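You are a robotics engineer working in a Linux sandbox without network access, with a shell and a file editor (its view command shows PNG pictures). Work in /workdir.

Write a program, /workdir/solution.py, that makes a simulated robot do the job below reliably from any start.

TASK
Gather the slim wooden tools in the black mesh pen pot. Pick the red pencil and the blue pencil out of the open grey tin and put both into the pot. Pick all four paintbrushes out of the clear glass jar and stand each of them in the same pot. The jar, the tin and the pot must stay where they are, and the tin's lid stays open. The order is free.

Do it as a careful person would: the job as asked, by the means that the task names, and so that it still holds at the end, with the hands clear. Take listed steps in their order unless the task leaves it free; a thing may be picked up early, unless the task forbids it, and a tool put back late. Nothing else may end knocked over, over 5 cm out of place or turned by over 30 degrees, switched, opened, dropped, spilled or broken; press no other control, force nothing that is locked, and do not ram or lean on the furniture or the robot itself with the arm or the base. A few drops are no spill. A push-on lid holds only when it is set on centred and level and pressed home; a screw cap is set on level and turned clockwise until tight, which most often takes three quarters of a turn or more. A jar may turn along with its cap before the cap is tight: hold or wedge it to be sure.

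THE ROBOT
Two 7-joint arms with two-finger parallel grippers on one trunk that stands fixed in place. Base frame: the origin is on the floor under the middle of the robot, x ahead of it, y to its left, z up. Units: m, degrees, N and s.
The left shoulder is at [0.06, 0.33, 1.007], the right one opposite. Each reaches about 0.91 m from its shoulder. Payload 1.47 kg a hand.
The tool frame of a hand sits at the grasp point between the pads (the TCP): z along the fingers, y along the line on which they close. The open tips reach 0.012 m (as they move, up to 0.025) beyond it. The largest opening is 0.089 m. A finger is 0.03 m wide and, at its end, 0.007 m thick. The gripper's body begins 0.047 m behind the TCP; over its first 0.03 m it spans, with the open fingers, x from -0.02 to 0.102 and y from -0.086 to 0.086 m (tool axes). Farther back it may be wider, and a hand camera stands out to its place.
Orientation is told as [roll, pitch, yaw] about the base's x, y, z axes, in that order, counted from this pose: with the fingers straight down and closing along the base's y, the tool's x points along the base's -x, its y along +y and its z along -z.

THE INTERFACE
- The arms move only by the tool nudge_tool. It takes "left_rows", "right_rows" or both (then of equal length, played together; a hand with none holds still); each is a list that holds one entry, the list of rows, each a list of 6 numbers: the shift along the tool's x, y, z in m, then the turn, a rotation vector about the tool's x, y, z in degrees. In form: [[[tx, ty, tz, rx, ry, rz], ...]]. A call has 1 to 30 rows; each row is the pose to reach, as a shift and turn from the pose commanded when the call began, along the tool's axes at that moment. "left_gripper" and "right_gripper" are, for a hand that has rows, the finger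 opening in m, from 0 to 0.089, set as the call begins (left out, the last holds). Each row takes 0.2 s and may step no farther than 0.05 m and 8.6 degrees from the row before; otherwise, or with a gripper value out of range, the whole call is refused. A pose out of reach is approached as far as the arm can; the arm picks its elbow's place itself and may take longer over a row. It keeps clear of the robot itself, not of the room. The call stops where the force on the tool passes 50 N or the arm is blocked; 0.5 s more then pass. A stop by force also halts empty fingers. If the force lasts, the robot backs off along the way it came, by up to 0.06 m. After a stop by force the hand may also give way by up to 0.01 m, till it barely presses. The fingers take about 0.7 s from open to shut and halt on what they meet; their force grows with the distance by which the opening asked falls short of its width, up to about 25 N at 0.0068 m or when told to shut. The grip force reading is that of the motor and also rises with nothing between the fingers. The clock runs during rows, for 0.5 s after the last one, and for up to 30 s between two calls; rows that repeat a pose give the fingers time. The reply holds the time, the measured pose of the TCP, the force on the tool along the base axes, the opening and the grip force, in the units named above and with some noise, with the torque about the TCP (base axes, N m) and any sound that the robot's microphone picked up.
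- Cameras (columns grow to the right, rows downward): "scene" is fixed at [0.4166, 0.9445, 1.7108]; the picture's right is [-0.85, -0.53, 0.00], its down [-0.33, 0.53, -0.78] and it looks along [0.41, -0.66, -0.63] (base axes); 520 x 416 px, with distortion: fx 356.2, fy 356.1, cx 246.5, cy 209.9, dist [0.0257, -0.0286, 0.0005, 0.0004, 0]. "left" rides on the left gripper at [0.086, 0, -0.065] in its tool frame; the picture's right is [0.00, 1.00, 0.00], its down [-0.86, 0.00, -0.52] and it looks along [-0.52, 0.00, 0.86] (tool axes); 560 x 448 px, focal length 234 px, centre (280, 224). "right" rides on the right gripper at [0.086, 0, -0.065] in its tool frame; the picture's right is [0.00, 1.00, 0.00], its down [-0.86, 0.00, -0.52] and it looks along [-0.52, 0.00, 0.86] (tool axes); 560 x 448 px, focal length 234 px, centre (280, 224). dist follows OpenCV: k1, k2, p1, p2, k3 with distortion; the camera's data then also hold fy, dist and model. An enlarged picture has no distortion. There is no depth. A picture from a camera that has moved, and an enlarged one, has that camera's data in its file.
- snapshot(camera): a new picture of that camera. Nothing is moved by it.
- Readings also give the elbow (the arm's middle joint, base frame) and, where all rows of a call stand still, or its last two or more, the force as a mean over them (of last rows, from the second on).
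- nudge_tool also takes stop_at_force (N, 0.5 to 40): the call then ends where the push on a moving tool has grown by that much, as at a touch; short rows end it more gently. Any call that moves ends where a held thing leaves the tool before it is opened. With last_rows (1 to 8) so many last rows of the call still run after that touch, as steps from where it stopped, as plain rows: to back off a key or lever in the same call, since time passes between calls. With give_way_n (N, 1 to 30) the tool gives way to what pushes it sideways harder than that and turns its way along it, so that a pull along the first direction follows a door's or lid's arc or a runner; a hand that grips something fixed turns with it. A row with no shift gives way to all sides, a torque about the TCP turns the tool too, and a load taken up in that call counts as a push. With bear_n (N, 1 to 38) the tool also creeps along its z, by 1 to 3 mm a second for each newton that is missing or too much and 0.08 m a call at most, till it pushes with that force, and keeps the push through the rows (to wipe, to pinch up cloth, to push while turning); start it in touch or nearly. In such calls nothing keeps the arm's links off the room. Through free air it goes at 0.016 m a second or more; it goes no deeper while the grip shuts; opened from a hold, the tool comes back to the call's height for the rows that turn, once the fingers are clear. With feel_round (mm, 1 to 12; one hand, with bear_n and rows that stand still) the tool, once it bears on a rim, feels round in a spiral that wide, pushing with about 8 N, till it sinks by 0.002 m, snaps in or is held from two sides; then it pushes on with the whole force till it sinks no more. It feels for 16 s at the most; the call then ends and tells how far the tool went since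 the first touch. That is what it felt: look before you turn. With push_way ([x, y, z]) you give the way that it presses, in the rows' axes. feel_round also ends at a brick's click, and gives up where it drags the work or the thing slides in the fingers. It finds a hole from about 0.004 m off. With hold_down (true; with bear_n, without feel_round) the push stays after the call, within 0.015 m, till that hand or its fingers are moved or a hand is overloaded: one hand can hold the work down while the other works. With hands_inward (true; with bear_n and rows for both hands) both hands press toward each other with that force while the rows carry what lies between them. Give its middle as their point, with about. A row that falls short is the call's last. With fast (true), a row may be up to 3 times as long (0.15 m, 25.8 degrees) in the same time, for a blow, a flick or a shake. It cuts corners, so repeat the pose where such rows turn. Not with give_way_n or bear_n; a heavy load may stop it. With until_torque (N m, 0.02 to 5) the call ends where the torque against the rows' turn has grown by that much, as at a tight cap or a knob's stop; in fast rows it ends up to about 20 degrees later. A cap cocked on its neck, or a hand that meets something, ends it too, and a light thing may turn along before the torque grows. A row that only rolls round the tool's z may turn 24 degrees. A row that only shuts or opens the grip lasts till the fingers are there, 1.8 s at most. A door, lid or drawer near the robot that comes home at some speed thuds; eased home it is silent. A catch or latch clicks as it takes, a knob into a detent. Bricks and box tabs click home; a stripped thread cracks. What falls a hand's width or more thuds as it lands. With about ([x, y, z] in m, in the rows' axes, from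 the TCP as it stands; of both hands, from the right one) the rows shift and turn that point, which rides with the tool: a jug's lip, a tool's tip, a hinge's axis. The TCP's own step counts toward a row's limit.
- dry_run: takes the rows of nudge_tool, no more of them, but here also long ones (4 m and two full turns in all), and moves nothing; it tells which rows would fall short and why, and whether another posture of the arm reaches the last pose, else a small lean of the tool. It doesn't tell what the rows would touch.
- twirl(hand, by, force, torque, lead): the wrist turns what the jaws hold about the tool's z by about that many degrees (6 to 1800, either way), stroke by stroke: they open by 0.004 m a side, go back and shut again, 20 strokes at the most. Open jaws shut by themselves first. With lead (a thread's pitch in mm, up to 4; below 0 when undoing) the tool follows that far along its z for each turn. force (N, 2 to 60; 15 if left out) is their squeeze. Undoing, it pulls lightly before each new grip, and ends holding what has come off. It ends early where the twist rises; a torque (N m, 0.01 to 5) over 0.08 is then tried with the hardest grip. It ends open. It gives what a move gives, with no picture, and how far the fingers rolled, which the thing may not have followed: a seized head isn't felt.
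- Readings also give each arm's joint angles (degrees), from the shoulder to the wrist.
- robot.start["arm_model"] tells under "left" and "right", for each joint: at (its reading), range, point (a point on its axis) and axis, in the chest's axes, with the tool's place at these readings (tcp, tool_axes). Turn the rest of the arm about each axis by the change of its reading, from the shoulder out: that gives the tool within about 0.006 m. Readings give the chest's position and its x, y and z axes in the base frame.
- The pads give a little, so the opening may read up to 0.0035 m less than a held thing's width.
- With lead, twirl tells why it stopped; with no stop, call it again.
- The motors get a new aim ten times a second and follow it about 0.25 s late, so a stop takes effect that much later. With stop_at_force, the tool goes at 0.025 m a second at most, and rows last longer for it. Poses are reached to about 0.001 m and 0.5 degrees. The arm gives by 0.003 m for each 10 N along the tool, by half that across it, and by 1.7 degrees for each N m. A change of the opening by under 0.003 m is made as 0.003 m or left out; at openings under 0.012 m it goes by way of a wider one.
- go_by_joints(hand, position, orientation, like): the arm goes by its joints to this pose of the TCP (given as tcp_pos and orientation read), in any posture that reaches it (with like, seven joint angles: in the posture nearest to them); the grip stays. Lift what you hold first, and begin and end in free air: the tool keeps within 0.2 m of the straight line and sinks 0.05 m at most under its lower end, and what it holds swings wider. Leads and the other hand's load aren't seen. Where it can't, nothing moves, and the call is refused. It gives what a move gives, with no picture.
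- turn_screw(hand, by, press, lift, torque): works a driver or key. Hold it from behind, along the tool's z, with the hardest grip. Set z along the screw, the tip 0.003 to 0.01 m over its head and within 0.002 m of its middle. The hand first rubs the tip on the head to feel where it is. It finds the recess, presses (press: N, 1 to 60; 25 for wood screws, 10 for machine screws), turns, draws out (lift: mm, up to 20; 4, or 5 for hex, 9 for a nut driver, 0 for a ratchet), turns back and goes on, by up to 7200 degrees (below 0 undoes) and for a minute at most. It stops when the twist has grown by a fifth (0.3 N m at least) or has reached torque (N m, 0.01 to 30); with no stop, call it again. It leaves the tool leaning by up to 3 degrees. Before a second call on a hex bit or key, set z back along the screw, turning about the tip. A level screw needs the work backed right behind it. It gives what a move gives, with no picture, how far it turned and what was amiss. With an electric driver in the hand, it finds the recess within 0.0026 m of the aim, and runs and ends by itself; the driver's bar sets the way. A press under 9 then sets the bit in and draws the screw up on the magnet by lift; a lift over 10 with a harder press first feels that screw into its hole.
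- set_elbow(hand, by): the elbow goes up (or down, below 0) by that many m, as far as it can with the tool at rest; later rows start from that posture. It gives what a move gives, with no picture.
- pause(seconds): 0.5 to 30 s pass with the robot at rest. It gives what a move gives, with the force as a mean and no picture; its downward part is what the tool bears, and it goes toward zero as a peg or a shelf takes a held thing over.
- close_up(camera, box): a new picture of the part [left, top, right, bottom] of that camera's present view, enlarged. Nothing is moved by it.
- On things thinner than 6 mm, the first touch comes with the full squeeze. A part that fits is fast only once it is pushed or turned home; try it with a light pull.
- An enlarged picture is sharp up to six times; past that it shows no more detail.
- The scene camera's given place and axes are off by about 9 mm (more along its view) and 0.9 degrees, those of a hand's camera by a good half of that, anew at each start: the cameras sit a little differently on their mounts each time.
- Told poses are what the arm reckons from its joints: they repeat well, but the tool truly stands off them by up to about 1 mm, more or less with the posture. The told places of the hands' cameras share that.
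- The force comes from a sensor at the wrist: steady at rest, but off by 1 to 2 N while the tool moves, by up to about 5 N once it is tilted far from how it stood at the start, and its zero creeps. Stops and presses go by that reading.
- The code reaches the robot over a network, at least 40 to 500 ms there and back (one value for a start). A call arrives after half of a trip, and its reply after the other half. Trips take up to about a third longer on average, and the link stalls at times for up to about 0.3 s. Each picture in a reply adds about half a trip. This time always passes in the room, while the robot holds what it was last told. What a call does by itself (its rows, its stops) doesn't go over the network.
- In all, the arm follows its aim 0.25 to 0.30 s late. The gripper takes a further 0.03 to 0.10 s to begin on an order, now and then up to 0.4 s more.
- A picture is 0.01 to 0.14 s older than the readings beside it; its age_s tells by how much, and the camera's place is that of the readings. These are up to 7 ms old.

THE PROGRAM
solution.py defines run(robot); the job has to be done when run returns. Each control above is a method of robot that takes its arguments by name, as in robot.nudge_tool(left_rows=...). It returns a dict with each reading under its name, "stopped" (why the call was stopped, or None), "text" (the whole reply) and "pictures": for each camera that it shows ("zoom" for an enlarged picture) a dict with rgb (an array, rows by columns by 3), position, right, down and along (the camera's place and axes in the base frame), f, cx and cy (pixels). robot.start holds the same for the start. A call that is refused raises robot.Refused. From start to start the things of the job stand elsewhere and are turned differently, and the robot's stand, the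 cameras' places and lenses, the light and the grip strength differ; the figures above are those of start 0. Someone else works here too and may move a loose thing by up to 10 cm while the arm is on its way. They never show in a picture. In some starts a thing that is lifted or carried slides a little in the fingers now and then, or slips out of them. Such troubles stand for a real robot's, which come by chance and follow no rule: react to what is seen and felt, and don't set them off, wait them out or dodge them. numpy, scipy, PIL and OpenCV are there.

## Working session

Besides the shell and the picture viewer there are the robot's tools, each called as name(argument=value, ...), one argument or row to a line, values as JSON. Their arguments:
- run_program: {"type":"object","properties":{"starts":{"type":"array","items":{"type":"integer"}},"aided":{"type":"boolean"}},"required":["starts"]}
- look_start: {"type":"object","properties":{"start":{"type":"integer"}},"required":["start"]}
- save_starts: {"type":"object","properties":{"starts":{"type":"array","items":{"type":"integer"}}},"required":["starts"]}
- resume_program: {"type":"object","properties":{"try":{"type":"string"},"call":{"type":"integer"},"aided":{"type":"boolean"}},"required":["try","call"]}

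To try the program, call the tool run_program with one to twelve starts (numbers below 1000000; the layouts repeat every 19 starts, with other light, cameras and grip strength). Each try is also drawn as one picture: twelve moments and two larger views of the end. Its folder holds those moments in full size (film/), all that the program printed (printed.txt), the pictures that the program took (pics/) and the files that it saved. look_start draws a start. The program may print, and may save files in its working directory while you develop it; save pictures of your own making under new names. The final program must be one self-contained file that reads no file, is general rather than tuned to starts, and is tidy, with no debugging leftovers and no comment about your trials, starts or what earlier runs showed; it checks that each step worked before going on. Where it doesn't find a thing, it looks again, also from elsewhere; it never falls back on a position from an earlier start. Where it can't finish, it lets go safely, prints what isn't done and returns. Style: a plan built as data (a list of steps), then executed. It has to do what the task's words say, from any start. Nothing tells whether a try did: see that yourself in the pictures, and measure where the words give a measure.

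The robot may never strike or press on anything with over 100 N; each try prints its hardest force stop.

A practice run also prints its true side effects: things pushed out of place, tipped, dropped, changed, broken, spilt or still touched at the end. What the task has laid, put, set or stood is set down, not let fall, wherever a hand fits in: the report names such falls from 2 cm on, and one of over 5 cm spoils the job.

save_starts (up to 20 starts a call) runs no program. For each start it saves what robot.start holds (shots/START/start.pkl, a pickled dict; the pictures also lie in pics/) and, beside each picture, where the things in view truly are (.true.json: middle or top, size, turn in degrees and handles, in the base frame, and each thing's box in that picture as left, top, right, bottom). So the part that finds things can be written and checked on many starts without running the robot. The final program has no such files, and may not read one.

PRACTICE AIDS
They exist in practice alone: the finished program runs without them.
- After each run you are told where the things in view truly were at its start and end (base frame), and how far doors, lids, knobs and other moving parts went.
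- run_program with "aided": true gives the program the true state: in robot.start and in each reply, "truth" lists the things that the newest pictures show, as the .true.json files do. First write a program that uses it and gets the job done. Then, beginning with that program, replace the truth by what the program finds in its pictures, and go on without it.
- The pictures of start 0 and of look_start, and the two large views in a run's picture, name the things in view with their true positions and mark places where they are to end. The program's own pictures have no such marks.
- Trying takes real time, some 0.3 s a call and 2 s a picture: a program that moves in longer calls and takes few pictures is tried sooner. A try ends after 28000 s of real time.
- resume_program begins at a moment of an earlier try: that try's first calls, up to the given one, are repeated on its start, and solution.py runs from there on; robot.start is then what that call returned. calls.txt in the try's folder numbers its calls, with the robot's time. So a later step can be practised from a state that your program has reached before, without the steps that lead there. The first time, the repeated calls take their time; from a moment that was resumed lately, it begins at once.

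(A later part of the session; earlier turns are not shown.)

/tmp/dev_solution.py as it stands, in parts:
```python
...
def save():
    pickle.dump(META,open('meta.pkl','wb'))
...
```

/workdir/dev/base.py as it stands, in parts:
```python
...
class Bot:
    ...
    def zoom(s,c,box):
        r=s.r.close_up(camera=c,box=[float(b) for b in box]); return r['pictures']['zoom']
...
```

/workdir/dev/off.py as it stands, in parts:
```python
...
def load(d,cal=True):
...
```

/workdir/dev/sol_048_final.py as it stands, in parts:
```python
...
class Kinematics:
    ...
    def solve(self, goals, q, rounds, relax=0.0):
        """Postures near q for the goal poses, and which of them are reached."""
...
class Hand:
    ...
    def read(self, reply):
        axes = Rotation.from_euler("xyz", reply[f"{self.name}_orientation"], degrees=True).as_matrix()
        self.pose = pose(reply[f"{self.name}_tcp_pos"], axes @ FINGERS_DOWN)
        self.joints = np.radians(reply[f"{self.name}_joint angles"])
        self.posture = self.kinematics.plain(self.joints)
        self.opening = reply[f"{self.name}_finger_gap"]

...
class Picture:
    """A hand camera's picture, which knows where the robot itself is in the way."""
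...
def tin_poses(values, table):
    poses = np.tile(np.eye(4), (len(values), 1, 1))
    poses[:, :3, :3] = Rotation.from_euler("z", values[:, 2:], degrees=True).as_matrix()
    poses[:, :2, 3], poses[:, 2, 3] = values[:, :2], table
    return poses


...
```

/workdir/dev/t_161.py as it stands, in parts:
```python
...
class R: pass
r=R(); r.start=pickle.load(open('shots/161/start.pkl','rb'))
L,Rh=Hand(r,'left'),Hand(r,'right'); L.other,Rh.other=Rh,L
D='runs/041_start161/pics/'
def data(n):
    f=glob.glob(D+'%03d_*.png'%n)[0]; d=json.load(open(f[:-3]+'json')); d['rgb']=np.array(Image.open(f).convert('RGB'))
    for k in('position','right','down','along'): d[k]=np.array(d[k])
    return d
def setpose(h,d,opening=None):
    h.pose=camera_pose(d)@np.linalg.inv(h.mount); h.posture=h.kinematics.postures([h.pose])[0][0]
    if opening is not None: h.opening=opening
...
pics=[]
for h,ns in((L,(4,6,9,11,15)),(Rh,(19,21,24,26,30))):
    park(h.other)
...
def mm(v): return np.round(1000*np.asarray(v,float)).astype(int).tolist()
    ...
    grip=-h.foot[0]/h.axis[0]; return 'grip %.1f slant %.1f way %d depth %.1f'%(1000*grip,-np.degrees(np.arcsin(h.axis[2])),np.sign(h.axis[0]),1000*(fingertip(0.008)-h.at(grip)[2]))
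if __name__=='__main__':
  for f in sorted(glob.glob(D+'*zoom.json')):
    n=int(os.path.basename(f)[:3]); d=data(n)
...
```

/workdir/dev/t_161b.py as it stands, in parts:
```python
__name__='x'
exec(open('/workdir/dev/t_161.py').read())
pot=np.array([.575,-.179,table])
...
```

run_program(
  starts=[191,192,193,194,195,196,197,198,199,200,201,202],
)

```text
start 191: the program ran to its end; ended at 1268 s after 545 calls; force stops 0; side effects: none; picture: runs/048_start191/film.png
truly, at the start (base frame, m): art brush middle [0.631, -0.23, 0.926], turned -72.0 degrees; pen pot top [0.556, 0.093, 0.804], turned -180.0 degrees; display stand middle [1.253, 0.605, 0.935], turned -90.0 degrees; art brush middle [0.642, -0.224, 0.926], turned -40.0 degrees; art brush middle [0.647, -0.207, 0.926], turned 7.0 degrees; art brush middle [0.64, -0.197, 0.924], turned 4.0 degrees; pencil middle [0.622, 0.27, 0.806], turned -90.0 degrees; pencil middle [0.588, 0.27, 0.806], turned -90.0 degrees; pen pot middle [0.556, 0.093, 0.849], turned -180.0 degrees; cash tin lid middle [0.706, 0.27, 0.924], turned to 105.0 degrees (shut 0.0, open 105.0)
truly, at the end (base frame, m): art brush middle [0.585, 0.101, 0.898], turned 30.0 degrees; pen pot top [0.556, 0.093, 0.804], turned -180.0 degrees; display stand middle [1.253, 0.605, 0.935], turned -90.0 degrees; art brush middle [0.589, 0.093, 0.9], turned 29.0 degrees; art brush middle [0.573, 0.12, 0.9], turned 32.0 degrees; art brush middle [0.567, 0.125, 0.902], turned 33.0 degrees; pencil middle [0.566, 0.107, 0.877], turned 31.0 degrees; pencil middle [0.571, 0.1, 0.876], turned 33.0 degrees; cash tin lid middle [0.707, 0.271, 0.924], turned to 105.0 degrees (shut 0.0, open 105.0); brush jar middle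 [0.625, -0.21, 0.875], turned -90.0 degrees; cash tin middle [0.623, 0.271, 0.829], turned -90.0 degrees
truly, parts that move: cash tin lid turns from 0 (shut) to 105 (open) degrees: 105 at the start, 105 to 105 on the way, 105 at the end; tag topper punch lever turns from 0 (shut) to 11 (open) degrees: -0 at the start, -0 to -0 on the way, -0 at the end
Setback in trying to put the first pencil into the pot: the left hand did not get there (stopped in row 5 (left hand): the held thing left the tool; the commanded pose is now the measured one)
Setback in trying to put the first pencil into the pot: the fingers did not close on the red pencil alone
Setback in trying to put the second pencil into the pot: there was no room to take the blue pencil
Setback in trying to put the second pencil into the pot: there was no room to take the blue pencil
Setback in trying to put the second pencil into the pot: there was no room to take the blue pencil
Setback in trying to put the second pencil into the pot: there was no room to take the blue pencil

start 192: the program ran to its end; ended at 728 s after 285 calls; force stops 0; side effects: none; picture: runs/048_start192/film.png
truly, at the start (base frame, m): art brush middle [0.631, -0.18, 0.926], turned -72.0 degrees; pen pot top [0.664, 0.021, 0.804], turned 79.0 degrees; display stand middle [1.242, 0.699, 0.935], turned 88.0 degrees; art brush middle [0.642, -0.174, 0.926], turned -40.0 degrees; art brush middle [0.647, -0.157, 0.926], turned 7.0 degrees; art brush middle [0.64, -0.147, 0.924], turned 4.0 degrees; pencil middle [0.622, 0.32, 0.806], turned -90.0 degrees; pencil middle [0.588, 0.32, 0.806], turned -90.0 degrees; cash tin lid middle [0.706, 0.32, 0.924], turned to 105.0 degrees (shut 0.0, open 105.0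); cash tin middle [0.622, 0.32, 0.829], turned -90.0 degrees; pen pot middle [0.664, 0.021, 0.849], turned 79.0 degrees
truly, at the end (base frame, m): art brush middle [0.688, 0.04, 0.899], turned 16.0 degrees; pen pot top [0.664, 0.021, 0.804], turned 79.0 degrees; display stand middle [1.242, 0.699, 0.935], turned 88.0 degrees; art brush middle [0.695, 0.019, 0.899], turned 13.0 degrees; art brush middle [0.694, 0.01, 0.901], turned 11.0 degrees; art brush middle [0.685, 0.047, 0.9], turned 20.0 degrees; pencil middle [0.679, 0.029, 0.876], turned 16.0 degrees; pencil middle [0.68, 0.022, 0.876], turned 16.0 degrees; cash tin lid middle [0.706, 0.32, 0.924], turned to 105.0 degrees (shut 0.0, open 105.0); cash tin middle [0.622, 0.32, 0.829], turned -90.0 degrees
truly, parts that move: cash tin lid turns from 0 (shut) to 105 (open) degrees: 105 at the start, 105 to 105 on the way, 105 at the end; tag topper punch lever turns from 0 (shut) to 11 (open) degrees: -0 at the start, -0 to -0 on the way, -0 at the end

start 193: the program ran to its end; ended at 3298 s after 1426 calls; force stops 0; side effects: none; picture: runs/048_start193/film.png
truly, at the start (base frame, m): art brush middle [0.681, -0.23, 0.926], turned -72.0 degrees; pen pot top [0.647, 0.079, 0.804], turned 141.0 degrees; display stand middle [1.303, 0.605, 0.935], turned -90.0 degrees; art brush middle [0.692, -0.224, 0.926], turned -40.0 degrees; art brush middle [0.697, -0.207, 0.926], turned 7.0 degrees; art brush middle [0.69, -0.197, 0.924], turned 4.0 degrees; pencil middle [0.672, 0.27, 0.806], turned -90.0 degrees; pencil middle [0.638, 0.27, 0.806], turned -90.0 degrees; pen pot middle [0.647, 0.079, 0.849], turned 141.0 degrees; cash tin middle [0.672, 0.27, 0.829], turned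 -90.0 degrees
truly, at the end (base frame, m): art brush middle [0.652, 0.048, 0.898], turned -64.0 degrees; pen pot top [0.648, 0.079, 0.804], turned 141.0 degrees; display stand middle [1.303, 0.605, 0.935], turned -90.0 degrees; art brush middle [0.672, 0.098, 0.898], turned 29.0 degrees; art brush middle [0.68, 0.077, 0.9], turned 28.0 degrees; art brush middle [0.674, 0.062, 0.9], turned -8.0 degrees; pencil middle [0.666, 0.078, 0.877], turned 27.0 degrees; pencil middle [0.666, 0.086, 0.878], turned 28.0 degrees
truly, parts that move: cash tin lid turns from 0 (shut) to 105 (open) degrees: 105 at the start, 105 to 105 on the way, 105 at the end; tag topper punch lever turns from 0 (shut) to 11 (open) degrees: -0 at the start, -0 to -0 on the way, -0 at the end; press crank turns from 0 (shut) to 1260 (open) degrees: 0 at the start, 0 to 0 on the way, 0 at the end
Setback in trying to stand the first paintbrush in the pot: the red brush slipped out
Setback in trying to stand the fourth paintbrush in the pot: it is not seen
Setback in trying to stand the fourth paintbrush in the pot: it is not seen
Setback in trying to stand the fourth paintbrush in the pot: it is not seen
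Setback in trying to stand the fourth paintbrush in the pot: it is not seen
Setback in trying to stand the fourth paintbrush in the pot: it is not seen
Setback in trying to stand the fourth paintbrush in the pot: it is not seen
Setback in trying to stand the fourth paintbrush in the pot: it is not seen
Setback in trying to stand the fourth paintbrush in the pot: it is not seen
Setback in trying to stand the fourth paintbrush in the pot: the right hand finds no places to look from
Setback in trying to stand the fourth paintbrush in the pot: it is not seen
Setback in trying to stand the fourth paintbrush in the pot: it is not seen
Setback in trying to stand the fourth paintbrush in the pot: it is not seen
Setback in trying to stand the fourth paintbrush in the pot: it is not seen
Setback in trying to stand the fourth paintbrush in the pot: it is not seen
Setback in trying to stand the fourth paintbrush in the pot: it is not seen
Setback in trying to stand the fourth paintbrush in the pot: it is not seen
Setback in trying to see all six tools stand in the pot: the pot or the held tool has moved

start 194: the program ran to its end; ended at 956 s after 399 calls; force stops 0; side effects: none; picture: runs/048_start194/film.png
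truly, at the start (base frame, m): art brush middle [0.581, -0.23, 0.926], turned -72.0 degrees; pen pot top [0.614, -0.044, 0.804], turned -52.0 degrees; display stand middle [1.203, 0.605, 0.935], turned -90.0 degrees; art brush middle [0.592, -0.224, 0.926], turned -40.0 degrees; art brush middle [0.597, -0.207, 0.926], turned 7.0 degrees; art brush middle [0.59, -0.197, 0.924], turned 4.0 degrees; pencil middle [0.572, 0.27, 0.806], turned -90.0 degrees; pencil middle [0.538, 0.27, 0.806], turned -90.0 degrees; cash tin lid middle [0.656, 0.27, 0.924], turned to 105.0 degrees (shut 0.0, open 105.0); pen pot middle [0.614, -0.044, 0.849], turned -52.0 degrees; cash tin middle [0.572, 0.27, 0.829], turned -90.0 degrees
truly, at the end (base frame, m): art brush middle [0.644, -0.037, 0.897], turned 23.0 degrees; pen pot top [0.614, -0.044, 0.804], turned -53.0 degrees; display stand middle [1.203, 0.605, 0.935], turned -90.0 degrees; art brush middle [0.646, -0.054, 0.9], turned 11.0 degrees; art brush middle [0.63, -0.016, 0.901], turned 31.0 degrees; art brush middle [0.645, -0.045, 0.898], turned 18.0 degrees; pencil middle [0.628, -0.036, 0.876], turned 26.0 degrees; pencil middle [0.625, -0.029, 0.877], turned 26.0 degrees; cash tin lid middle [0.656, 0.27, 0.924], turned to 105.0 degrees (shut 0.0, open 105.0); brush jar middle [0.575, -0.21, 0.875], turned -90.0 degrees; cash tin middle [0.572, 0.27, 0.829], turned -90.0 degrees
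truly, parts that move: cash tin lid turns from 0 (shut) to 105 (open) degrees: 105 at the start, 105 to 105 on the way, 105 at the end; tag topper punch lever turns from 0 (shut) to 11 (open) degrees: -0 at the start, -0 to -0 on the way, -0 at the end
Setback in trying to stand the third paintbrush in the pot: the right hand did not get there (stopped in row 19 (right hand): the held thing left the tool; the commanded pose is now the measured one)
Setback in trying to stand the fourth paintbrush in the pot: there was no room to take the black brush

start 195: the program ran to its end; ended at 699 s after 285 calls; force stops 0; side effects: none; picture: runs/048_start195/film.png
truly, at the start (base frame, m): art brush middle [0.631, -0.23, 0.926], turned -72.0 degrees; pen pot top [0.634, -0.064, 0.804], turned 83.0 degrees; display stand middle [1.235, 0.604, 0.935], turned 95.0 degrees; art brush middle [0.642, -0.224, 0.926], turned -40.0 degrees; art brush middle [0.647, -0.207, 0.926], turned 7.0 degrees; art brush middle [0.64, -0.197, 0.924], turned 4.0 degrees; pencil middle [0.622, 0.27, 0.806], turned -90.0 degrees; pencil middle [0.588, 0.27, 0.806], turned -90.0 degrees; pen pot middle [0.634, -0.064, 0.849], turned 83.0 degrees; cash tin lid middle [0.706, 0.27, 0.924], turned to 105.0 degrees (shut 0.0, open 105.0); cash tin middle [0.622, 0.27, 0.829], turned -90.0 degrees
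truly, at the end (base frame, m): art brush middle [0.663, -0.051, 0.897], turned 8.0 degrees; pen pot top [0.634, -0.064, 0.804], turned 83.0 degrees; display stand middle [1.235, 0.604, 0.935], turned 95.0 degrees; art brush middle [0.664, -0.073, 0.9], turned 7.0 degrees; art brush middle [0.658, -0.044, 0.899], turned 14.0 degrees; art brush middle [0.662, -0.082, 0.903], turned 1.0 degrees; pencil middle [0.651, -0.069, 0.876], turned 9.0 degrees; pencil middle [0.65, -0.061, 0.876], turned 9.0 degrees; cash tin lid middle [0.706, 0.27, 0.924], turned to 105.0 degrees (shut 0.0, open 105.0); brush jar middle [0.625, -0.21, 0.875], turned -90.0 degrees; cash tin middle [0.622, 0.27, 0.829], turned -90.0 degrees
truly, parts that move: cash tin lid turns from 0 (shut) to 105 (open) degrees: 105 at the start, 105 to 105 on the way, 105 at the end; tag topper punch lever turns from 0 (shut) to 11 (open) degrees: -0 at the start, -0 to -0 on the way, -0 at the end

start 196: the program ran to its end; ended at 822 s after 337 calls; force stops 0; side effects: none; picture: runs/048_start196/film.png
truly, at the start (base frame, m): art brush middle [0.581, -0.28, 0.926], turned -72.0 degrees; pen pot top [0.546, -0.049, 0.804], turned -58.0 degrees; display stand middle [1.203, 0.555, 0.935], turned -90.0 degrees; art brush middle [0.592, -0.274, 0.926], turned -40.0 degrees; art brush middle [0.597, -0.257, 0.926], turned 7.0 degrees; art brush middle [0.59, -0.247, 0.924], turned 4.0 degrees; pencil middle [0.572, 0.22, 0.806], turned -90.0 degrees; pencil middle [0.538, 0.22, 0.806], turned -90.0 degrees; cash tin lid middle [0.656, 0.22, 0.924], turned to 105.0 degrees (shut 0.0, open 105.0); pen pot middle [0.546, -0.049, 0.849], turned -58.0 degrees; cash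 tin middle [0.572, 0.22, 0.829], turned -90.0 degrees; brush jar middle [0.575, -0.26, 0.875], turned -90.0 degrees
truly, at the end (base frame, m): art brush middle [0.577, -0.051, 0.897], turned -14.0 degrees; pen pot top [0.546, -0.049, 0.804], turned -58.0 degrees; display stand middle [1.203, 0.555, 0.935], turned -90.0 degrees; art brush middle [0.577, -0.043, 0.898], turned -10.0 degrees; art brush middle [0.575, -0.036, 0.9], turned -1.0 degrees; art brush middle [0.568, -0.073, 0.901], turned -18.0 degrees; pencil middle [0.561, -0.056, 0.876], turned -14.0 degrees; pencil middle [0.56, -0.063, 0.877], turned -14.0 degrees; brush jar middle [0.575, -0.26, 0.875], turned -90.0 degrees; cash tin lid middle [0.656, 0.22, 0.924], turned to 105.0 degrees (shut 0.0, open 105.0); cash tin middle [0.572, 0.22, 0.829], turned -90.0 degrees
truly, parts that move: cash tin lid turns from 0 (shut) to 105 (open) degrees: 105 at the start, 105 to 105 on the way, 105 at the end; tag topper punch lever turns from 0 (shut) to 11 (open) degrees: -0 at the start, -0 to -0 on the way, -0 at the end
Setback in trying to put the first pencil into the pot: the left hand did not get there (stopped in row 5 (left hand): the held thing left the tool; the commanded pose is now the measured one)

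start 197: the program ran to its end; ended at 789 s after 284 calls; force stops 0; side effects: none; picture: runs/048_start197/film.png
truly, at the start (base frame, m): art brush middle [0.581, -0.23, 0.926], turned -72.0 degrees; pen pot top [0.631, -0.065, 0.804], turned -50.0 degrees; display stand middle [1.236, 0.654, 0.935], turned 91.0 degrees; art brush middle [0.592, -0.224, 0.926], turned -40.0 degrees; art brush middle [0.597, -0.207, 0.926], turned 7.0 degrees; art brush middle [0.59, -0.197, 0.924], turned 4.0 degrees; pencil middle [0.572, 0.27, 0.806], turned -90.0 degrees; pencil middle [0.538, 0.27, 0.806], turned -90.0 degrees; brush jar middle [0.575, -0.21, 0.875], turned -90.0 degrees; cash tin lid middle [0.656, 0.27, 0.924], turned to 105.0 degrees (shut 0.0, open 105.0); cash tin middle [0.572, 0.27, 0.829], turned -90.0 degrees; pen pot middle [0.631, -0.065, 0.849], turned -50.0 degrees
truly, at the end (base frame, m): art brush middle [0.663, -0.076, 0.9], turned 12.0 degrees; pen pot top [0.631, -0.065, 0.804], turned -50.0 degrees; display stand middle [1.236, 0.654, 0.935], turned 91.0 degrees; art brush middle [0.649, -0.039, 0.9], turned 29.0 degrees; art brush middle [0.663, -0.067, 0.898], turned 19.0 degrees; art brush middle [0.661, -0.059, 0.897], turned 20.0 degrees; pencil middle [0.645, -0.058, 0.876], turned 25.0 degrees; pencil middle [0.642, -0.051, 0.876], turned 24.0 degrees; cash tin lid middle [0.656, 0.27, 0.924], turned to 105.0 degrees (shut 0.0, open 105.0); brush jar middle [0.575, -0.21, 0.875], turned -90.0 degrees; cash tin middle [0.572, 0.27, 0.829], turned -90.0 degrees
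truly, parts that move: cash tin lid turns from 0 (shut) to 105 (open) degrees: 105 at the start, 105 to 105 on the way, 105 at the end; tag topper punch lever turns from 0 (shut) to 11 (open) degrees: -0 at the start, -0 to -0 on the way, -0 at the end

start 198: the program ran to its end; ended at 772 s after 306 calls; force stops 0; side effects: none; picture: runs/048_start198/film.png
truly, at the start (base frame, m): art brush middle [0.581, -0.23, 0.926], turned -72.0 degrees; pen pot top [0.699, 0.101, 0.804], turned -95.0 degrees; display stand middle [1.203, 0.605, 0.935], turned -90.0 degrees; art brush middle [0.592, -0.224, 0.926], turned -40.0 degrees; art brush middle [0.597, -0.207, 0.926], turned 7.0 degrees; art brush middle [0.59, -0.197, 0.924], turned 4.0 degrees; pencil middle [0.572, 0.27, 0.806], turned -90.0 degrees; pencil middle [0.538, 0.27, 0.806], turned -90.0 degrees; cash tin lid middle [0.656, 0.27, 0.924], turned to 105.0 degrees (shut 0.0, open 105.0); cash tin middle [0.572, 0.27, 0.829], turned -90.0 degrees
truly, at the end (base frame, m): art brush middle [0.727, 0.114, 0.897], turned 35.0 degrees; pen pot top [0.699, 0.101, 0.804], turned -95.0 degrees; display stand middle [1.203, 0.605, 0.935], turned -90.0 degrees; art brush middle [0.714, 0.129, 0.899], turned 42.0 degrees; art brush middle [0.705, 0.135, 0.902], turned 47.0 degrees; art brush middle [0.73, 0.105, 0.899], turned 33.0 degrees; pencil middle [0.712, 0.11, 0.876], turned 39.0 degrees; pencil middle [0.707, 0.116, 0.876], turned 39.0 degrees; cash tin lid middle [0.656, 0.27, 0.924], turned to 105.0 degrees (shut 0.0, open 105.0); brush jar middle [0.575, -0.21, 0.875], turned -90.0 degrees; cash tin middle [0.572, 0.27, 0.829], turned -90.0 degrees
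truly, parts that move: cash tin lid turns from 0 (shut) to 105 (open) degrees: 105 at the start, 105 to 105 on the way, 105 at the end; tag topper punch lever turns from 0 (shut) to 11 (open) degrees: -0 at the start, -0 to -0 on the way, -0 at the end

start 199: the program ran to its end; ended at 781 s after 293 calls; force stops 0; side effects: none; picture: runs/048_start199/film.png
truly, at the start (base frame, m): art brush middle [0.681, -0.23, 0.926], turned -72.0 degrees; pen pot top [0.575, -0.178, 0.804], turned -170.0 degrees; display stand middle [1.334, 0.611, 0.935], turned -94.0 degrees; art brush middle [0.692, -0.224, 0.926], turned -40.0 degrees; art brush middle [0.697, -0.207, 0.926], turned 7.0 degrees; art brush middle [0.69, -0.197, 0.924], turned 4.0 degrees; pencil middle [0.672, 0.27, 0.806], turned -90.0 degrees; pencil middle [0.638, 0.27, 0.806], turned -90.0 degrees; pen pot middle [0.575, -0.178, 0.849], turned -170.0 degrees; cash tin middle [0.672, 0.27, 0.829], turned -90.0 degrees
truly, at the end (base frame, m): art brush middle [0.605, -0.168, 0.897], turned -1.0 degrees; pen pot top [0.575, -0.178, 0.804], turned -170.0 degrees; display stand middle [1.334, 0.611, 0.935], turned -94.0 degrees; art brush middle [0.602, -0.16, 0.899], turned 3.0 degrees; art brush middle [0.603, -0.191, 0.899], turned -2.0 degrees; art brush middle [0.601, -0.199, 0.901], turned -9.0 degrees; pencil middle [0.591, -0.176, 0.876], turned -1.0 degrees; pencil middle [0.591, -0.183, 0.876], turned -1.0 degrees
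truly, parts that move: cash tin lid turns from 0 (shut) to 105 (open) degrees: 105 at the start, 105 to 105 on the way, 105 at the end; tag topper punch lever turns from 0 (shut) to 11 (open) degrees: -0 at the start, -0 to -0 on the way, -0 at the end

start 200: the program ran to its end; ended at 737 s after 293 calls; force stops 0; side effects: none; picture: runs/048_start200/film.png
truly, at the start (base frame, m): art brush middle [0.631, -0.23, 0.926], turned -72.0 degrees; pen pot top [0.747, 0.133, 0.804], turned 175.0 degrees; display stand middle [1.251, 0.586, 0.935], turned -109.0 degrees; art brush middle [0.642, -0.224, 0.926], turned -40.0 degrees; art brush middle [0.647, -0.207, 0.926], turned 7.0 degrees; art brush middle [0.64, -0.197, 0.924], turned 4.0 degrees; pencil middle [0.622, 0.27, 0.806], turned -90.0 degrees; pencil middle [0.588, 0.27, 0.806], turned -90.0 degrees; cash tin lid middle [0.706, 0.27, 0.924], turned to 105.0 degrees (shut 0.0, open 105.0); cash tin middle [0.622, 0.27, 0.829], turned -90.0 degrees
truly, at the end (base frame, m): art brush middle [0.778, 0.132, 0.897], turned 7.0 degrees; pen pot top [0.747, 0.133, 0.804], turned 175.0 degrees; display stand middle [1.251, 0.586, 0.935], turned -109.0 degrees; art brush middle [0.771, 0.154, 0.9], turned 13.0 degrees; art brush middle [0.778, 0.117, 0.902], turned 8.0 degrees; art brush middle [0.717, 0.144, 0.898], turned 133.0 degrees; pencil middle [0.763, 0.136, 0.876], turned 11.0 degrees; pencil middle [0.761, 0.144, 0.876], turned 11.0 degrees; cash tin lid middle [0.706, 0.27, 0.924], turned to 105.0 degrees (shut 0.0, open 105.0); brush jar middle [0.625, -0.21, 0.875], turned -90.0 degrees; cash tin middle [0.622, 0.27, 0.829], turned -90.0 degrees
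truly, parts that move: cash tin lid turns from 0 (shut) to 105 (open) degrees: 105 at the start, 105 to 105 on the way, 105 at the end; tag topper punch lever turns from 0 (shut) to 11 (open) degrees: -0 at the start, -0 to -0 on the way, -0 at the end

start 201: the program ran to its end; ended at 667 s after 286 calls; force stops 0; side effects: none; picture: runs/048_start201/film.png
truly, at the start (base frame, m): art brush middle [0.581, -0.23, 0.926], turned -72.0 degrees; pen pot top [0.547, 0.039, 0.804], turned -68.0 degrees; display stand middle [1.169, 0.624, 0.935], turned 92.0 degrees; art brush middle [0.592, -0.224, 0.926], turned -40.0 degrees; art brush middle [0.597, -0.207, 0.926], turned 7.0 degrees; art brush middle [0.59, -0.197, 0.924], turned 4.0 degrees; pencil middle [0.572, 0.27, 0.806], turned -90.0 degrees; pencil middle [0.538, 0.27, 0.806], turned -90.0 degrees; pen pot middle [0.547, 0.039, 0.849], turned -68.0 degrees; cash tin lid middle [0.656, 0.27, 0.924], turned to 105.0 degrees (shut 0.0, open 105.0); cash tin middle [0.572, 0.27, 0.829], turned -90.0 degrees
truly, at the end (base frame, m): art brush middle [0.576, 0.052, 0.897], turned 6.0 degrees; pen pot top [0.547, 0.039, 0.804], turned -68.0 degrees; display stand middle [1.169, 0.624, 0.935], turned 92.0 degrees; art brush middle [0.573, 0.06, 0.902], turned 1.0 degrees; art brush middle [0.576, 0.029, 0.899], turned 4.0 degrees; art brush middle [0.575, 0.019, 0.901], turned -4.0 degrees; pencil middle [0.563, 0.043, 0.876], turned 6.0 degrees; pencil middle [0.564, 0.035, 0.876], turned 6.0 degrees; cash tin lid middle [0.656, 0.27, 0.924], turned to 105.0 degrees (shut 0.0, open 105.0); brush jar middle [0.575, -0.21, 0.875], turned -90.0 degrees; cash tin middle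 [0.572, 0.27, 0.829], turned -90.0 degrees
truly, parts that move: cash tin lid turns from 0 (shut) to 105 (open) degrees: 105 at the start, 105 to 105 on the way, 105 at the end; tag topper punch lever turns from 0 (shut) to 11 (open) degrees: -0 at the start, -0 to -0 on the way, -0 at the end

start 202: the program ran to its end; ended at 697 s after 281 calls; force stops 0; side effects: none; picture: runs/048_start202/film.png
truly, at the start (base frame, m): art brush middle [0.631, -0.23, 0.926], turned -72.0 degrees; pen pot top [0.696, -0.087, 0.804], turned 100.0 degrees; display stand middle [1.253, 0.605, 0.935], turned -90.0 degrees; art brush middle [0.642, -0.224, 0.926], turned -40.0 degrees; art brush middle [0.647, -0.207, 0.926], turned 7.0 degrees; art brush middle [0.64, -0.197, 0.924], turned 4.0 degrees; pencil middle [0.622, 0.27, 0.806], turned -90.0 degrees; pencil middle [0.588, 0.27, 0.806], turned -90.0 degrees; cash tin lid middle [0.706, 0.27, 0.924], turned to 105.0 degrees (shut 0.0, open 105.0); cash tin middle [0.622, 0.27, 0.829], turned -90.0 degrees; brush jar middle [0.625, -0.21, 0.875], turned -90.0 degrees
truly, at the end (base frame, m): art brush middle [0.709, -0.114, 0.897], turned -57.0 degrees; display stand middle [1.253, 0.605, 0.935], turned -90.0 degrees; art brush middle [0.707, -0.057, 0.899], turned 42.0 degrees; art brush middle [0.69, -0.056, 0.899], turned 79.0 degrees; art brush middle [0.725, -0.102, 0.9], turned -60.0 degrees; pencil middle [0.707, -0.099, 0.876], turned -52.0 degrees; pencil middle [0.71, -0.093, 0.879], turned -60.0 degrees; cash tin lid middle [0.706, 0.27, 0.924], turned to 105.0 degrees (shut 0.0, open 105.0); brush jar middle [0.625, -0.21, 0.875], turned -90.0 degrees; cash tin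 middle [0.622, 0.27, 0.829], turned -90.0 degrees
truly, parts that move: cash tin lid turns from 0 (shut) to 105 (open) degrees: 105 at the start, 105 to 105 on the way, 105 at the end; tag topper punch lever turns from 0 (shut) to 11 (open) degrees: -0 at the start, -0 to -0 on the way, -0 at the end
```

```bash
cd /workdir; grep -n "log(" solution.py; cmp solution.py dev/sol_048_final.py && echo same; grep -l "Not done" runs/048_*/printed.txt; ls runs/048_start193/pics | wc -l; ls runs/048_start193/film; awk '{print $1,$2,$4}' runs/048_start193/calls.txt | sed -n '1340,1426p' | paste - - - - | cut -c1-160
```

```text
771:        return smooth(2.2 * np.log((self.rgb.astype(np.float32) + 8) / 263), 0.7)
same
1170
00_0s.png
01_90s.png
02_155s.png
03_320s.png
04_514s.png
05_873s.png
06_1080s.png
07_1480s.png
08_1824s.png
09_2497s.png
10_2922s.png
11_3298s.png
1340 3113.4 close_up	1341 3113.7 close_up	1342 3119.5 nudge_tool	1343 3120.6 nudge_tool
1344 3120.8 close_up	1345 3125.3 nudge_tool	1346 3125.5 close_up	1347 3128.9 nudge_tool
1348 3129.1 close_up	1349 3129.3 close_up	1350 3135.4 nudge_tool	1351 3136.5 nudge_tool
1352 3136.7 close_up	1353 3141.2 nudge_tool	1354 3141.4 close_up	1355 3144.7 nudge_tool
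1356 3144.9 close_up	1357 3145.2 close_up	1358 3151.3 nudge_tool	1359 3151.5 close_up
1360 3156.1 nudge_tool	1361 3156.2 close_up	1362 3159.6 nudge_tool	1363 3159.8 close_up
1364 3160.0 close_up	1365 3166.0 nudge_tool	1366 3166.2 close_up	1367 3170.3 nudge_tool
1368 3170.5 close_up	1369 3170.8 close_up	1370 3175.4 nudge_tool	1371 3175.6 close_up
1372 3180.1 nudge_tool	1373 3180.3 close_up	1374 3183.6 nudge_tool	1375 3183.8 close_up
1376 3184.0 close_up	1377 3189.8 nudge_tool	1378 3190.0 close_up	1379 3194.5 nudge_tool
1380 3194.7 close_up	1381 3198.0 nudge_tool	1382 3198.2 close_up	1383 3198.4 close_up
1384 3209.4 nudge_tool	1385 3212.1 nudge_tool	1386 3213.4 set_elbow	1387 3213.6 close_up
1388 3215.6 nudge_tool	1389 3215.8 close_up	1390 3219.1 nudge_tool	1391 3221.0 nudge_tool
1392 3223.1 nudge_tool	1393 3228.7 nudge_tool	1394 3228.8 close_up	1395 3229.1 close_up
1396 3230.3 nudge_tool	1397 3233.8 nudge_tool	1398 3234.0 close_up	1399 3237.3 nudge_tool
1400 3237.5 close_up	1401 3239.5 nudge_tool	1402 3239.7 close_up	1403 3239.9 close_up
1404 3249.1 nudge_tool	1405 3250.4 nudge_tool	1406 3250.5 close_up	1407 3250.8 close_up
1408 3254.4 nudge_tool	1409 3254.6 close_up	1410 3254.8 close_up	1411 3259.8 nudge_tool
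1412 3264.5 nudge_tool	1413 3268.2 nudge_tool	1414 3268.3 close_up	1415 3268.6 close_up
1416 3271.0 nudge_tool	1417 3275.2 nudge_tool	1418 3279.5 nudge_tool	1419 3279.7 close_up
1420 3284.8 nudge_tool	1421 3285.0 close_up	1422 3287.6 nudge_tool	1423 3287.8 close_up
1424 3288.0 close_up	1425 3295.1 nudge_tool	1426 3298.1 nudge_tool	
```

View /workdir/runs/048_start193/film.png

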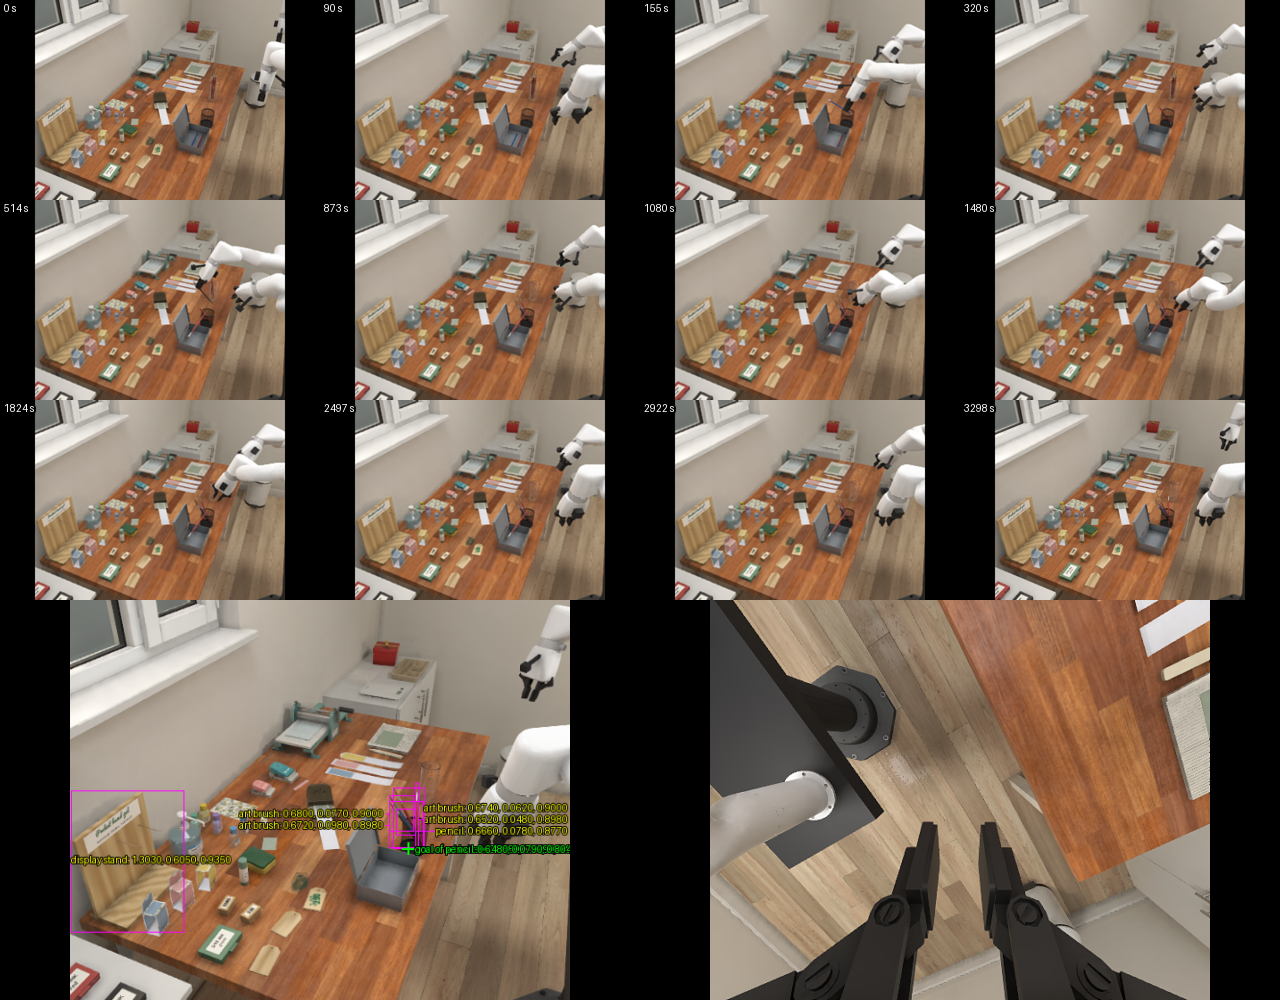

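```bash
cd /workdir; python3 - <<'P'
from PIL import Image
ims=[Image.open('runs/048_start193/film/'+f).convert('RGB') for f in('07_1480s.png','11_3298s.png')]
w,h=ims[0].size; print(w,h)
box=(int(.5*w),int(.3*h),int(.85*w),int(.82*h))
cs=[i.crop(box).resize((int((box[2]-box[0])*3.2),int((box[3]-box[1])*3.2)),Image.LANCZOS) for i in ims]
o=Image.new('RGB',(cs[0].width*2,cs[0].height)); o.paste(cs[0],(0,0)); o.paste(cs[1],(cs[0].width,0)); o.save('/tmp/c193.png')
P
python3 - <<'P'
import numpy as np
R={191:((.556,.093),[(.585,.101,.898),(.589,.093,.9),(.573,.12,.9),(.567,.125,.902),(.566,.107,.877),(.571,.1,.876)]),
192:((.664,.021),[(.688,.04,.899),(.695,.019,.899),(.694,.01,.901),(.685,.047,.9),(.679,.029,.876),(.68,.022,.876)]),
193:((.648,.079),[(.652,.048,.898),(.672,.098,.898),(.68,.077,.9),(.674,.062,.9),(.666,.078,.877),(.666,.086,.878)]),
194:((.614,-.044),[(.644,-.037,.897),(.646,-.054,.9),(.63,-.016,.901),(.645,-.045,.898),(.628,-.036,.876),(.625,-.029,.877)]),
195:((.634,-.064),[(.663,-.051,.897),(.664,-.073,.9),(.658,-.044,.899),(.662,-.082,.903),(.651,-.069,.876),(.65,-.061,.876)]),
196:((.546,-.049),[(.577,-.051,.897),(.577,-.043,.898),(.575,-.036,.9),(.568,-.073,.901),(.561,-.056,.876),(.56,-.063,.877)]),
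197:((.631,-.065),[(.663,-.076,.9),(.649,-.039,.9),(.663,-.067,.898),(.661,-.059,.897),(.645,-.058,.876),(.642,-.051,.876)]),
198:((.699,.101),[(.727,.114,.897),(.714,.129,.899),(.705,.135,.902),(.73,.105,.899),(.712,.11,.876),(.707,.116,.876)]),
199:((.575,-.178),[(.605,-.168,.897),(.602,-.16,.899),(.603,-.191,.899),(.601,-.199,.901),(.591,-.176,.876),(.591,-.183,.876)]),
200:((.747,.133),[(.778,.132,.897),(.771,.154,.9),(.778,.117,.902),(.717,.144,.898),(.763,.136,.876),(.761,.144,.876)]),
201:((.547,.039),[(.576,.052,.897),(.573,.06,.902),(.576,.029,.899),(.575,.019,.901),(.563,.043,.876),(.564,.035,.876)]),
202:((.696,-.087),[(.709,-.114,.897),(.707,-.057,.899),(.69,-.056,.899),(.725,-.102,.9),(.707,-.099,.876),(.71,-.093,.879)])}
for k,(p,t) in R.items():
    t=np.array(t); print(k,'farthest from the pot axis %.0f mm'%(1000*np.linalg.norm(t[:,:2]-p,axis=1).max()),'z',t[:,2].min(),t[:,2].max())
P
grep -nE "open\(|truth|pickle|import os|TODO" solution.py; head -16 solution.py
```

```text
640 400
191 farthest from the pot axis 34 mm z 0.876 0.902
192 farthest from the pot axis 33 mm z 0.876 0.901
193 farthest from the pot axis 32 mm z 0.877 0.9
194 farthest from the pot axis 34 mm z 0.876 0.901
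195 farthest from the pot axis 33 mm z 0.876 0.903
196 farthest from the pot axis 33 mm z 0.876 0.901
197 farthest from the pot axis 34 mm z 0.876 0.9
198 farthest from the pot axis 35 mm z 0.876 0.902
199 farthest from the pot axis 33 mm z 0.876 0.901
200 farthest from the pot axis 35 mm z 0.876 0.902
201 farthest from the pot axis 34 mm z 0.876 0.902
202 farthest from the pot axis 33 mm z 0.876 0.9
1422:def into_the_open(world, stick):
1454:    shift = into_the_open(world, stick)
"""Gathers the pencils from the tin and the paintbrushes from the jar in the pen pot."""

import contextlib
import copy
import itertools
from collections.abc import Callable
from dataclasses import dataclass, replace
from functools import cached_property

import cv2
import numpy as np
from scipy import ndimage, optimize
from scipy.spatial.transform import Rotation


# ---------------------------------------------------------------- geometry
```

View /tmp/c193.png

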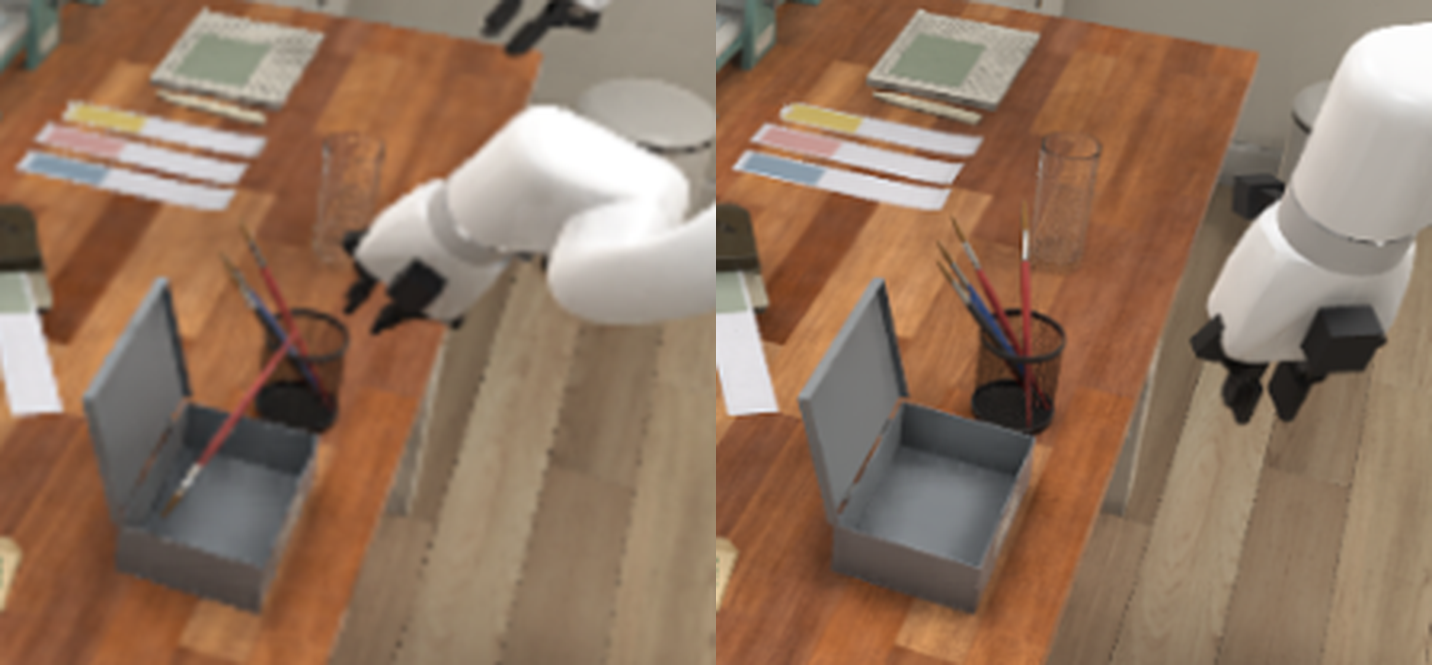

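```bash
cd /workdir; ls shots | grep -c . ; ls shots | grep -E "^19" ; ls runs/048_start193/pics | head -30 | tr '\n' ' '; sed -n '/^def behind_tin/,/^def /p' src/*.py; sed -n '/    def apart_from/,/    def /p;/    def shows/,/    def /p' src/40_picture.py
```

```text
22
000_left.json 000_left.png 000_right.json 000_right.png 000_scene.json 000_scene.png 005_left.json 005_left.png 007_left.json 007_left.png 010_left.json 010_left.png 013_left.json 013_left.png 017_left.json 017_left.png 021_right.json 021_right.png 023_right.json 023_right.png 026_right.json 026_right.png 028_right.json 028_right.png 032_right.json 032_right.png 038_zoom.json 038_zoom.png 041_zoom.json 041_zoom.png def behind_tin(picture, tin):
    """The same picture, knowing what the tin's walls and lid hide."""
    corners = rectangle(TIN_DEPTH, TIN_WIDTH)
    walls = [(tin @ frame((a + b + UP * TIN_HEIGHT) / 2, UP, a + b), [length(b - a) / 2, TIN_HEIGHT / 2])
             for a, b in zip(corners, corners[1:])]
    lid = lid_pose(tin) @ frame([LID_THICKNESS, 0, 0], UP, [1, 0, 0]), [LID_WIDTH / 2, LID_DEPTH / 2]
    rest, rays = copy.copy(picture), picture.coarse_rays()
    rest.free_depth = picture.free_depth
    for plate, half in walls + [lid]:
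        T = np.linalg.inv(plate) @ picture.camera
        sight = rays @ T[:3, :3].T
        depth = -T[2, 3] / (sight[..., 2] + 1e-12)
        hit = (depth > 0) & (np.abs(T[:2, 3] + depth[..., None] * sight[..., :2]) < half).all(-1)
        rest.free_depth = np.where(hit, np.minimum(rest.free_depth, depth + 0.003), rest.free_depth)
    return rest
# ---------------------------------------------------------------- finding pencils and brushes

CLEAR_ENOUGH = 0.4


def stripe_score(pictures, material, stations, radii, feet, axes):
    def shows(self, points):
        """Which of the points are inside the picture, and neither behind the robot nor explained."""
        pixels, depth = self.project(points)
        size = np.array(self.rgb.shape[1::-1])
        inside = ((pixels > 1) & (pixels < size - 2)).all(-1) & (depth > 0.03)
        u, v = np.moveaxis(np.clip(pixels + 0.5, 0, size - 1).astype(int), -1, 0)
        return inside & (depth < self.free_depth[v // 4, u // 4]) & (self.taken[v, u] == 0)

    def apart_from(self, *sticks):
    def apart_from(self, *sticks):
        """The same picture with the pixels of known sticks set aside."""
        rest = copy.copy(self)
        rest.maps = dict(self.maps)
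        for stick in sticks:
            cover, along = np.zeros_like(self.taken), line(0.0, stick.kind.length, 0.001)
            pixels, depth = self.project(stick.at(along))
            radii = (np.interp(along, *stick.kind.profile) + 0.001) * self.f / np.maximum(depth, 0.03) + 0.5
            for pixel, radius in zip(np.clip(pixels, -999, 9999).round().astype(int), radii.round().astype(int)):
                cv2.circle(cover, pixel.tolist(), int(radius), 1, -1)
            rest.taken, rest.maps[stick.colour] = rest.taken | cover, rest.maps[stick.colour] * (1 - cover)
        return rest

    def sample(self, image, points):
```

save_starts(
  starts=[193],
)

```text
shots/193: start.pkl, pics/000_scene.true.json, pics/000_right.true.json, pics/000_left.true.json
```

```bash
cd /workdir; cat > dev/t_193.py <<'P'
s=open('/workdir/dev/t_161.py').read().split("if __name__")[0].replace('shots/161','shots/193').replace('041_start161','048_start193')
s=s.replace('((L,(4,6,9,11,15)),(Rh,(19,21,24,26,30)))','((L,(5,7,10,13,17)),(Rh,(21,23,26,28,32)))')
exec(s)
NS=sorted(int(os.path.basename(f).split('_')[0]) for f in glob.glob(D+'*zoom.json'))
pot=np.array([.647,.079,table]); jar=np.array([.675,-.21,table]); tin=tin_poses(np.array([[.671,.27,0.]]),table)[0]
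groups=[NS[i-3:i+1] for i in range(3,len(NS)) if NS[i]==NS[i-1]+1 and NS[i-1]>NS[i-2]+1 and NS[i-2]>NS[i-3]+1]
def pics_of(ns):
    dl=[data(n) for n in ns]; out=[]
    post=dl[-1]['position']
    hl,ho=(L,Rh) if post[1]<dl[1]['position'][1] else (Rh,L)
    setpose(ho,dl[-1],0.022)
    for d in dl:
        h=ho if d is dl[-1] else hl
        setpose(h,d,0.022); out.append(Picture(d,h,0.33 if h is hl else 0.42))
    return out
def target(g):
    A=np.zeros((3,3)); b=np.zeros(3)
    for n in g[:3]:
        d=json.load(open(glob.glob(D+'%03d_*.json'%n)[0])); p=np.array(d['position']); a=np.array(d['along']); M=np.eye(3)-np.outer(a,a); A+=M; b+=M@p
    return np.linalg.solve(A,b),d['f']
if __name__=='__main__':
    for g in groups:
        if 560<g[0]<900:
            t,f=target(g); print(g,mm(t),round(f))
P
python3 dev/t_193.py
```

```text
0.8003587335993676
[572, 575, 577, 578] [829, -128, 896] 234
[584, 586, 590, 591] [583, 112, 1032] 553
[597, 599, 602, 603] [609, -230, 1030] 584
[608, 610, 612, 613] [632, 117, 897] 243
[617, 619, 621, 622] [639, 132, 897] 240
[625, 627, 629, 630] [629, 215, 897] 525
[633, 635, 637, 638] [647, 334, 896] 234
[640, 642, 644, 645] [628, 207, 896] 507
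[647, 650, 653, 654] [586, 126, 1021] 559
[659, 661, 665, 666] [615, -243, 1030] 584
[672, 675, 677, 678] [625, 110, 909] 247
[680, 684, 686, 687] [630, 120, 900] 234
[690, 693, 695, 696] [623, 201, 901] 769
[699, 701, 703, 704] [812, 185, 917] 302
[706, 710, 712, 713] [619, 196, 900] 817
[713, 718, 720, 721] [774, -33, 1077] 518
[728, 730, 732, 733] [587, 54, 989] 525
[738, 740, 742, 743] [607, -244, 1020] 591
[749, 751, 754, 755] [615, 102, 888] 242
[757, 760, 763, 764] [623, 117, 888] 240
[767, 769, 773, 774] [618, 180, 900] 418
[779, 782, 784, 785] [695, -430, 900] 234
[788, 791, 793, 794] [864, -513, 908] 429
[801, 803, 806, 807] [585, 111, 1032] 550
[813, 815, 818, 819] [609, -229, 1031] 584
[825, 827, 829, 830] [632, 117, 898] 242
[833, 835, 838, 839] [639, 132, 896] 242
[842, 844, 846, 847] [632, 220, 896] 539
[852, 854, 856, 857] [654, -243, 896] 234
[863, 865, 867, 868] [585, 126, 1020] 559
[874, 876, 881, 882] [616, -242, 1030] 586
[887, 890, 892, 893] [625, 109, 910] 247
[895, 898, 900, 901] [630, 120, 900] 234
```

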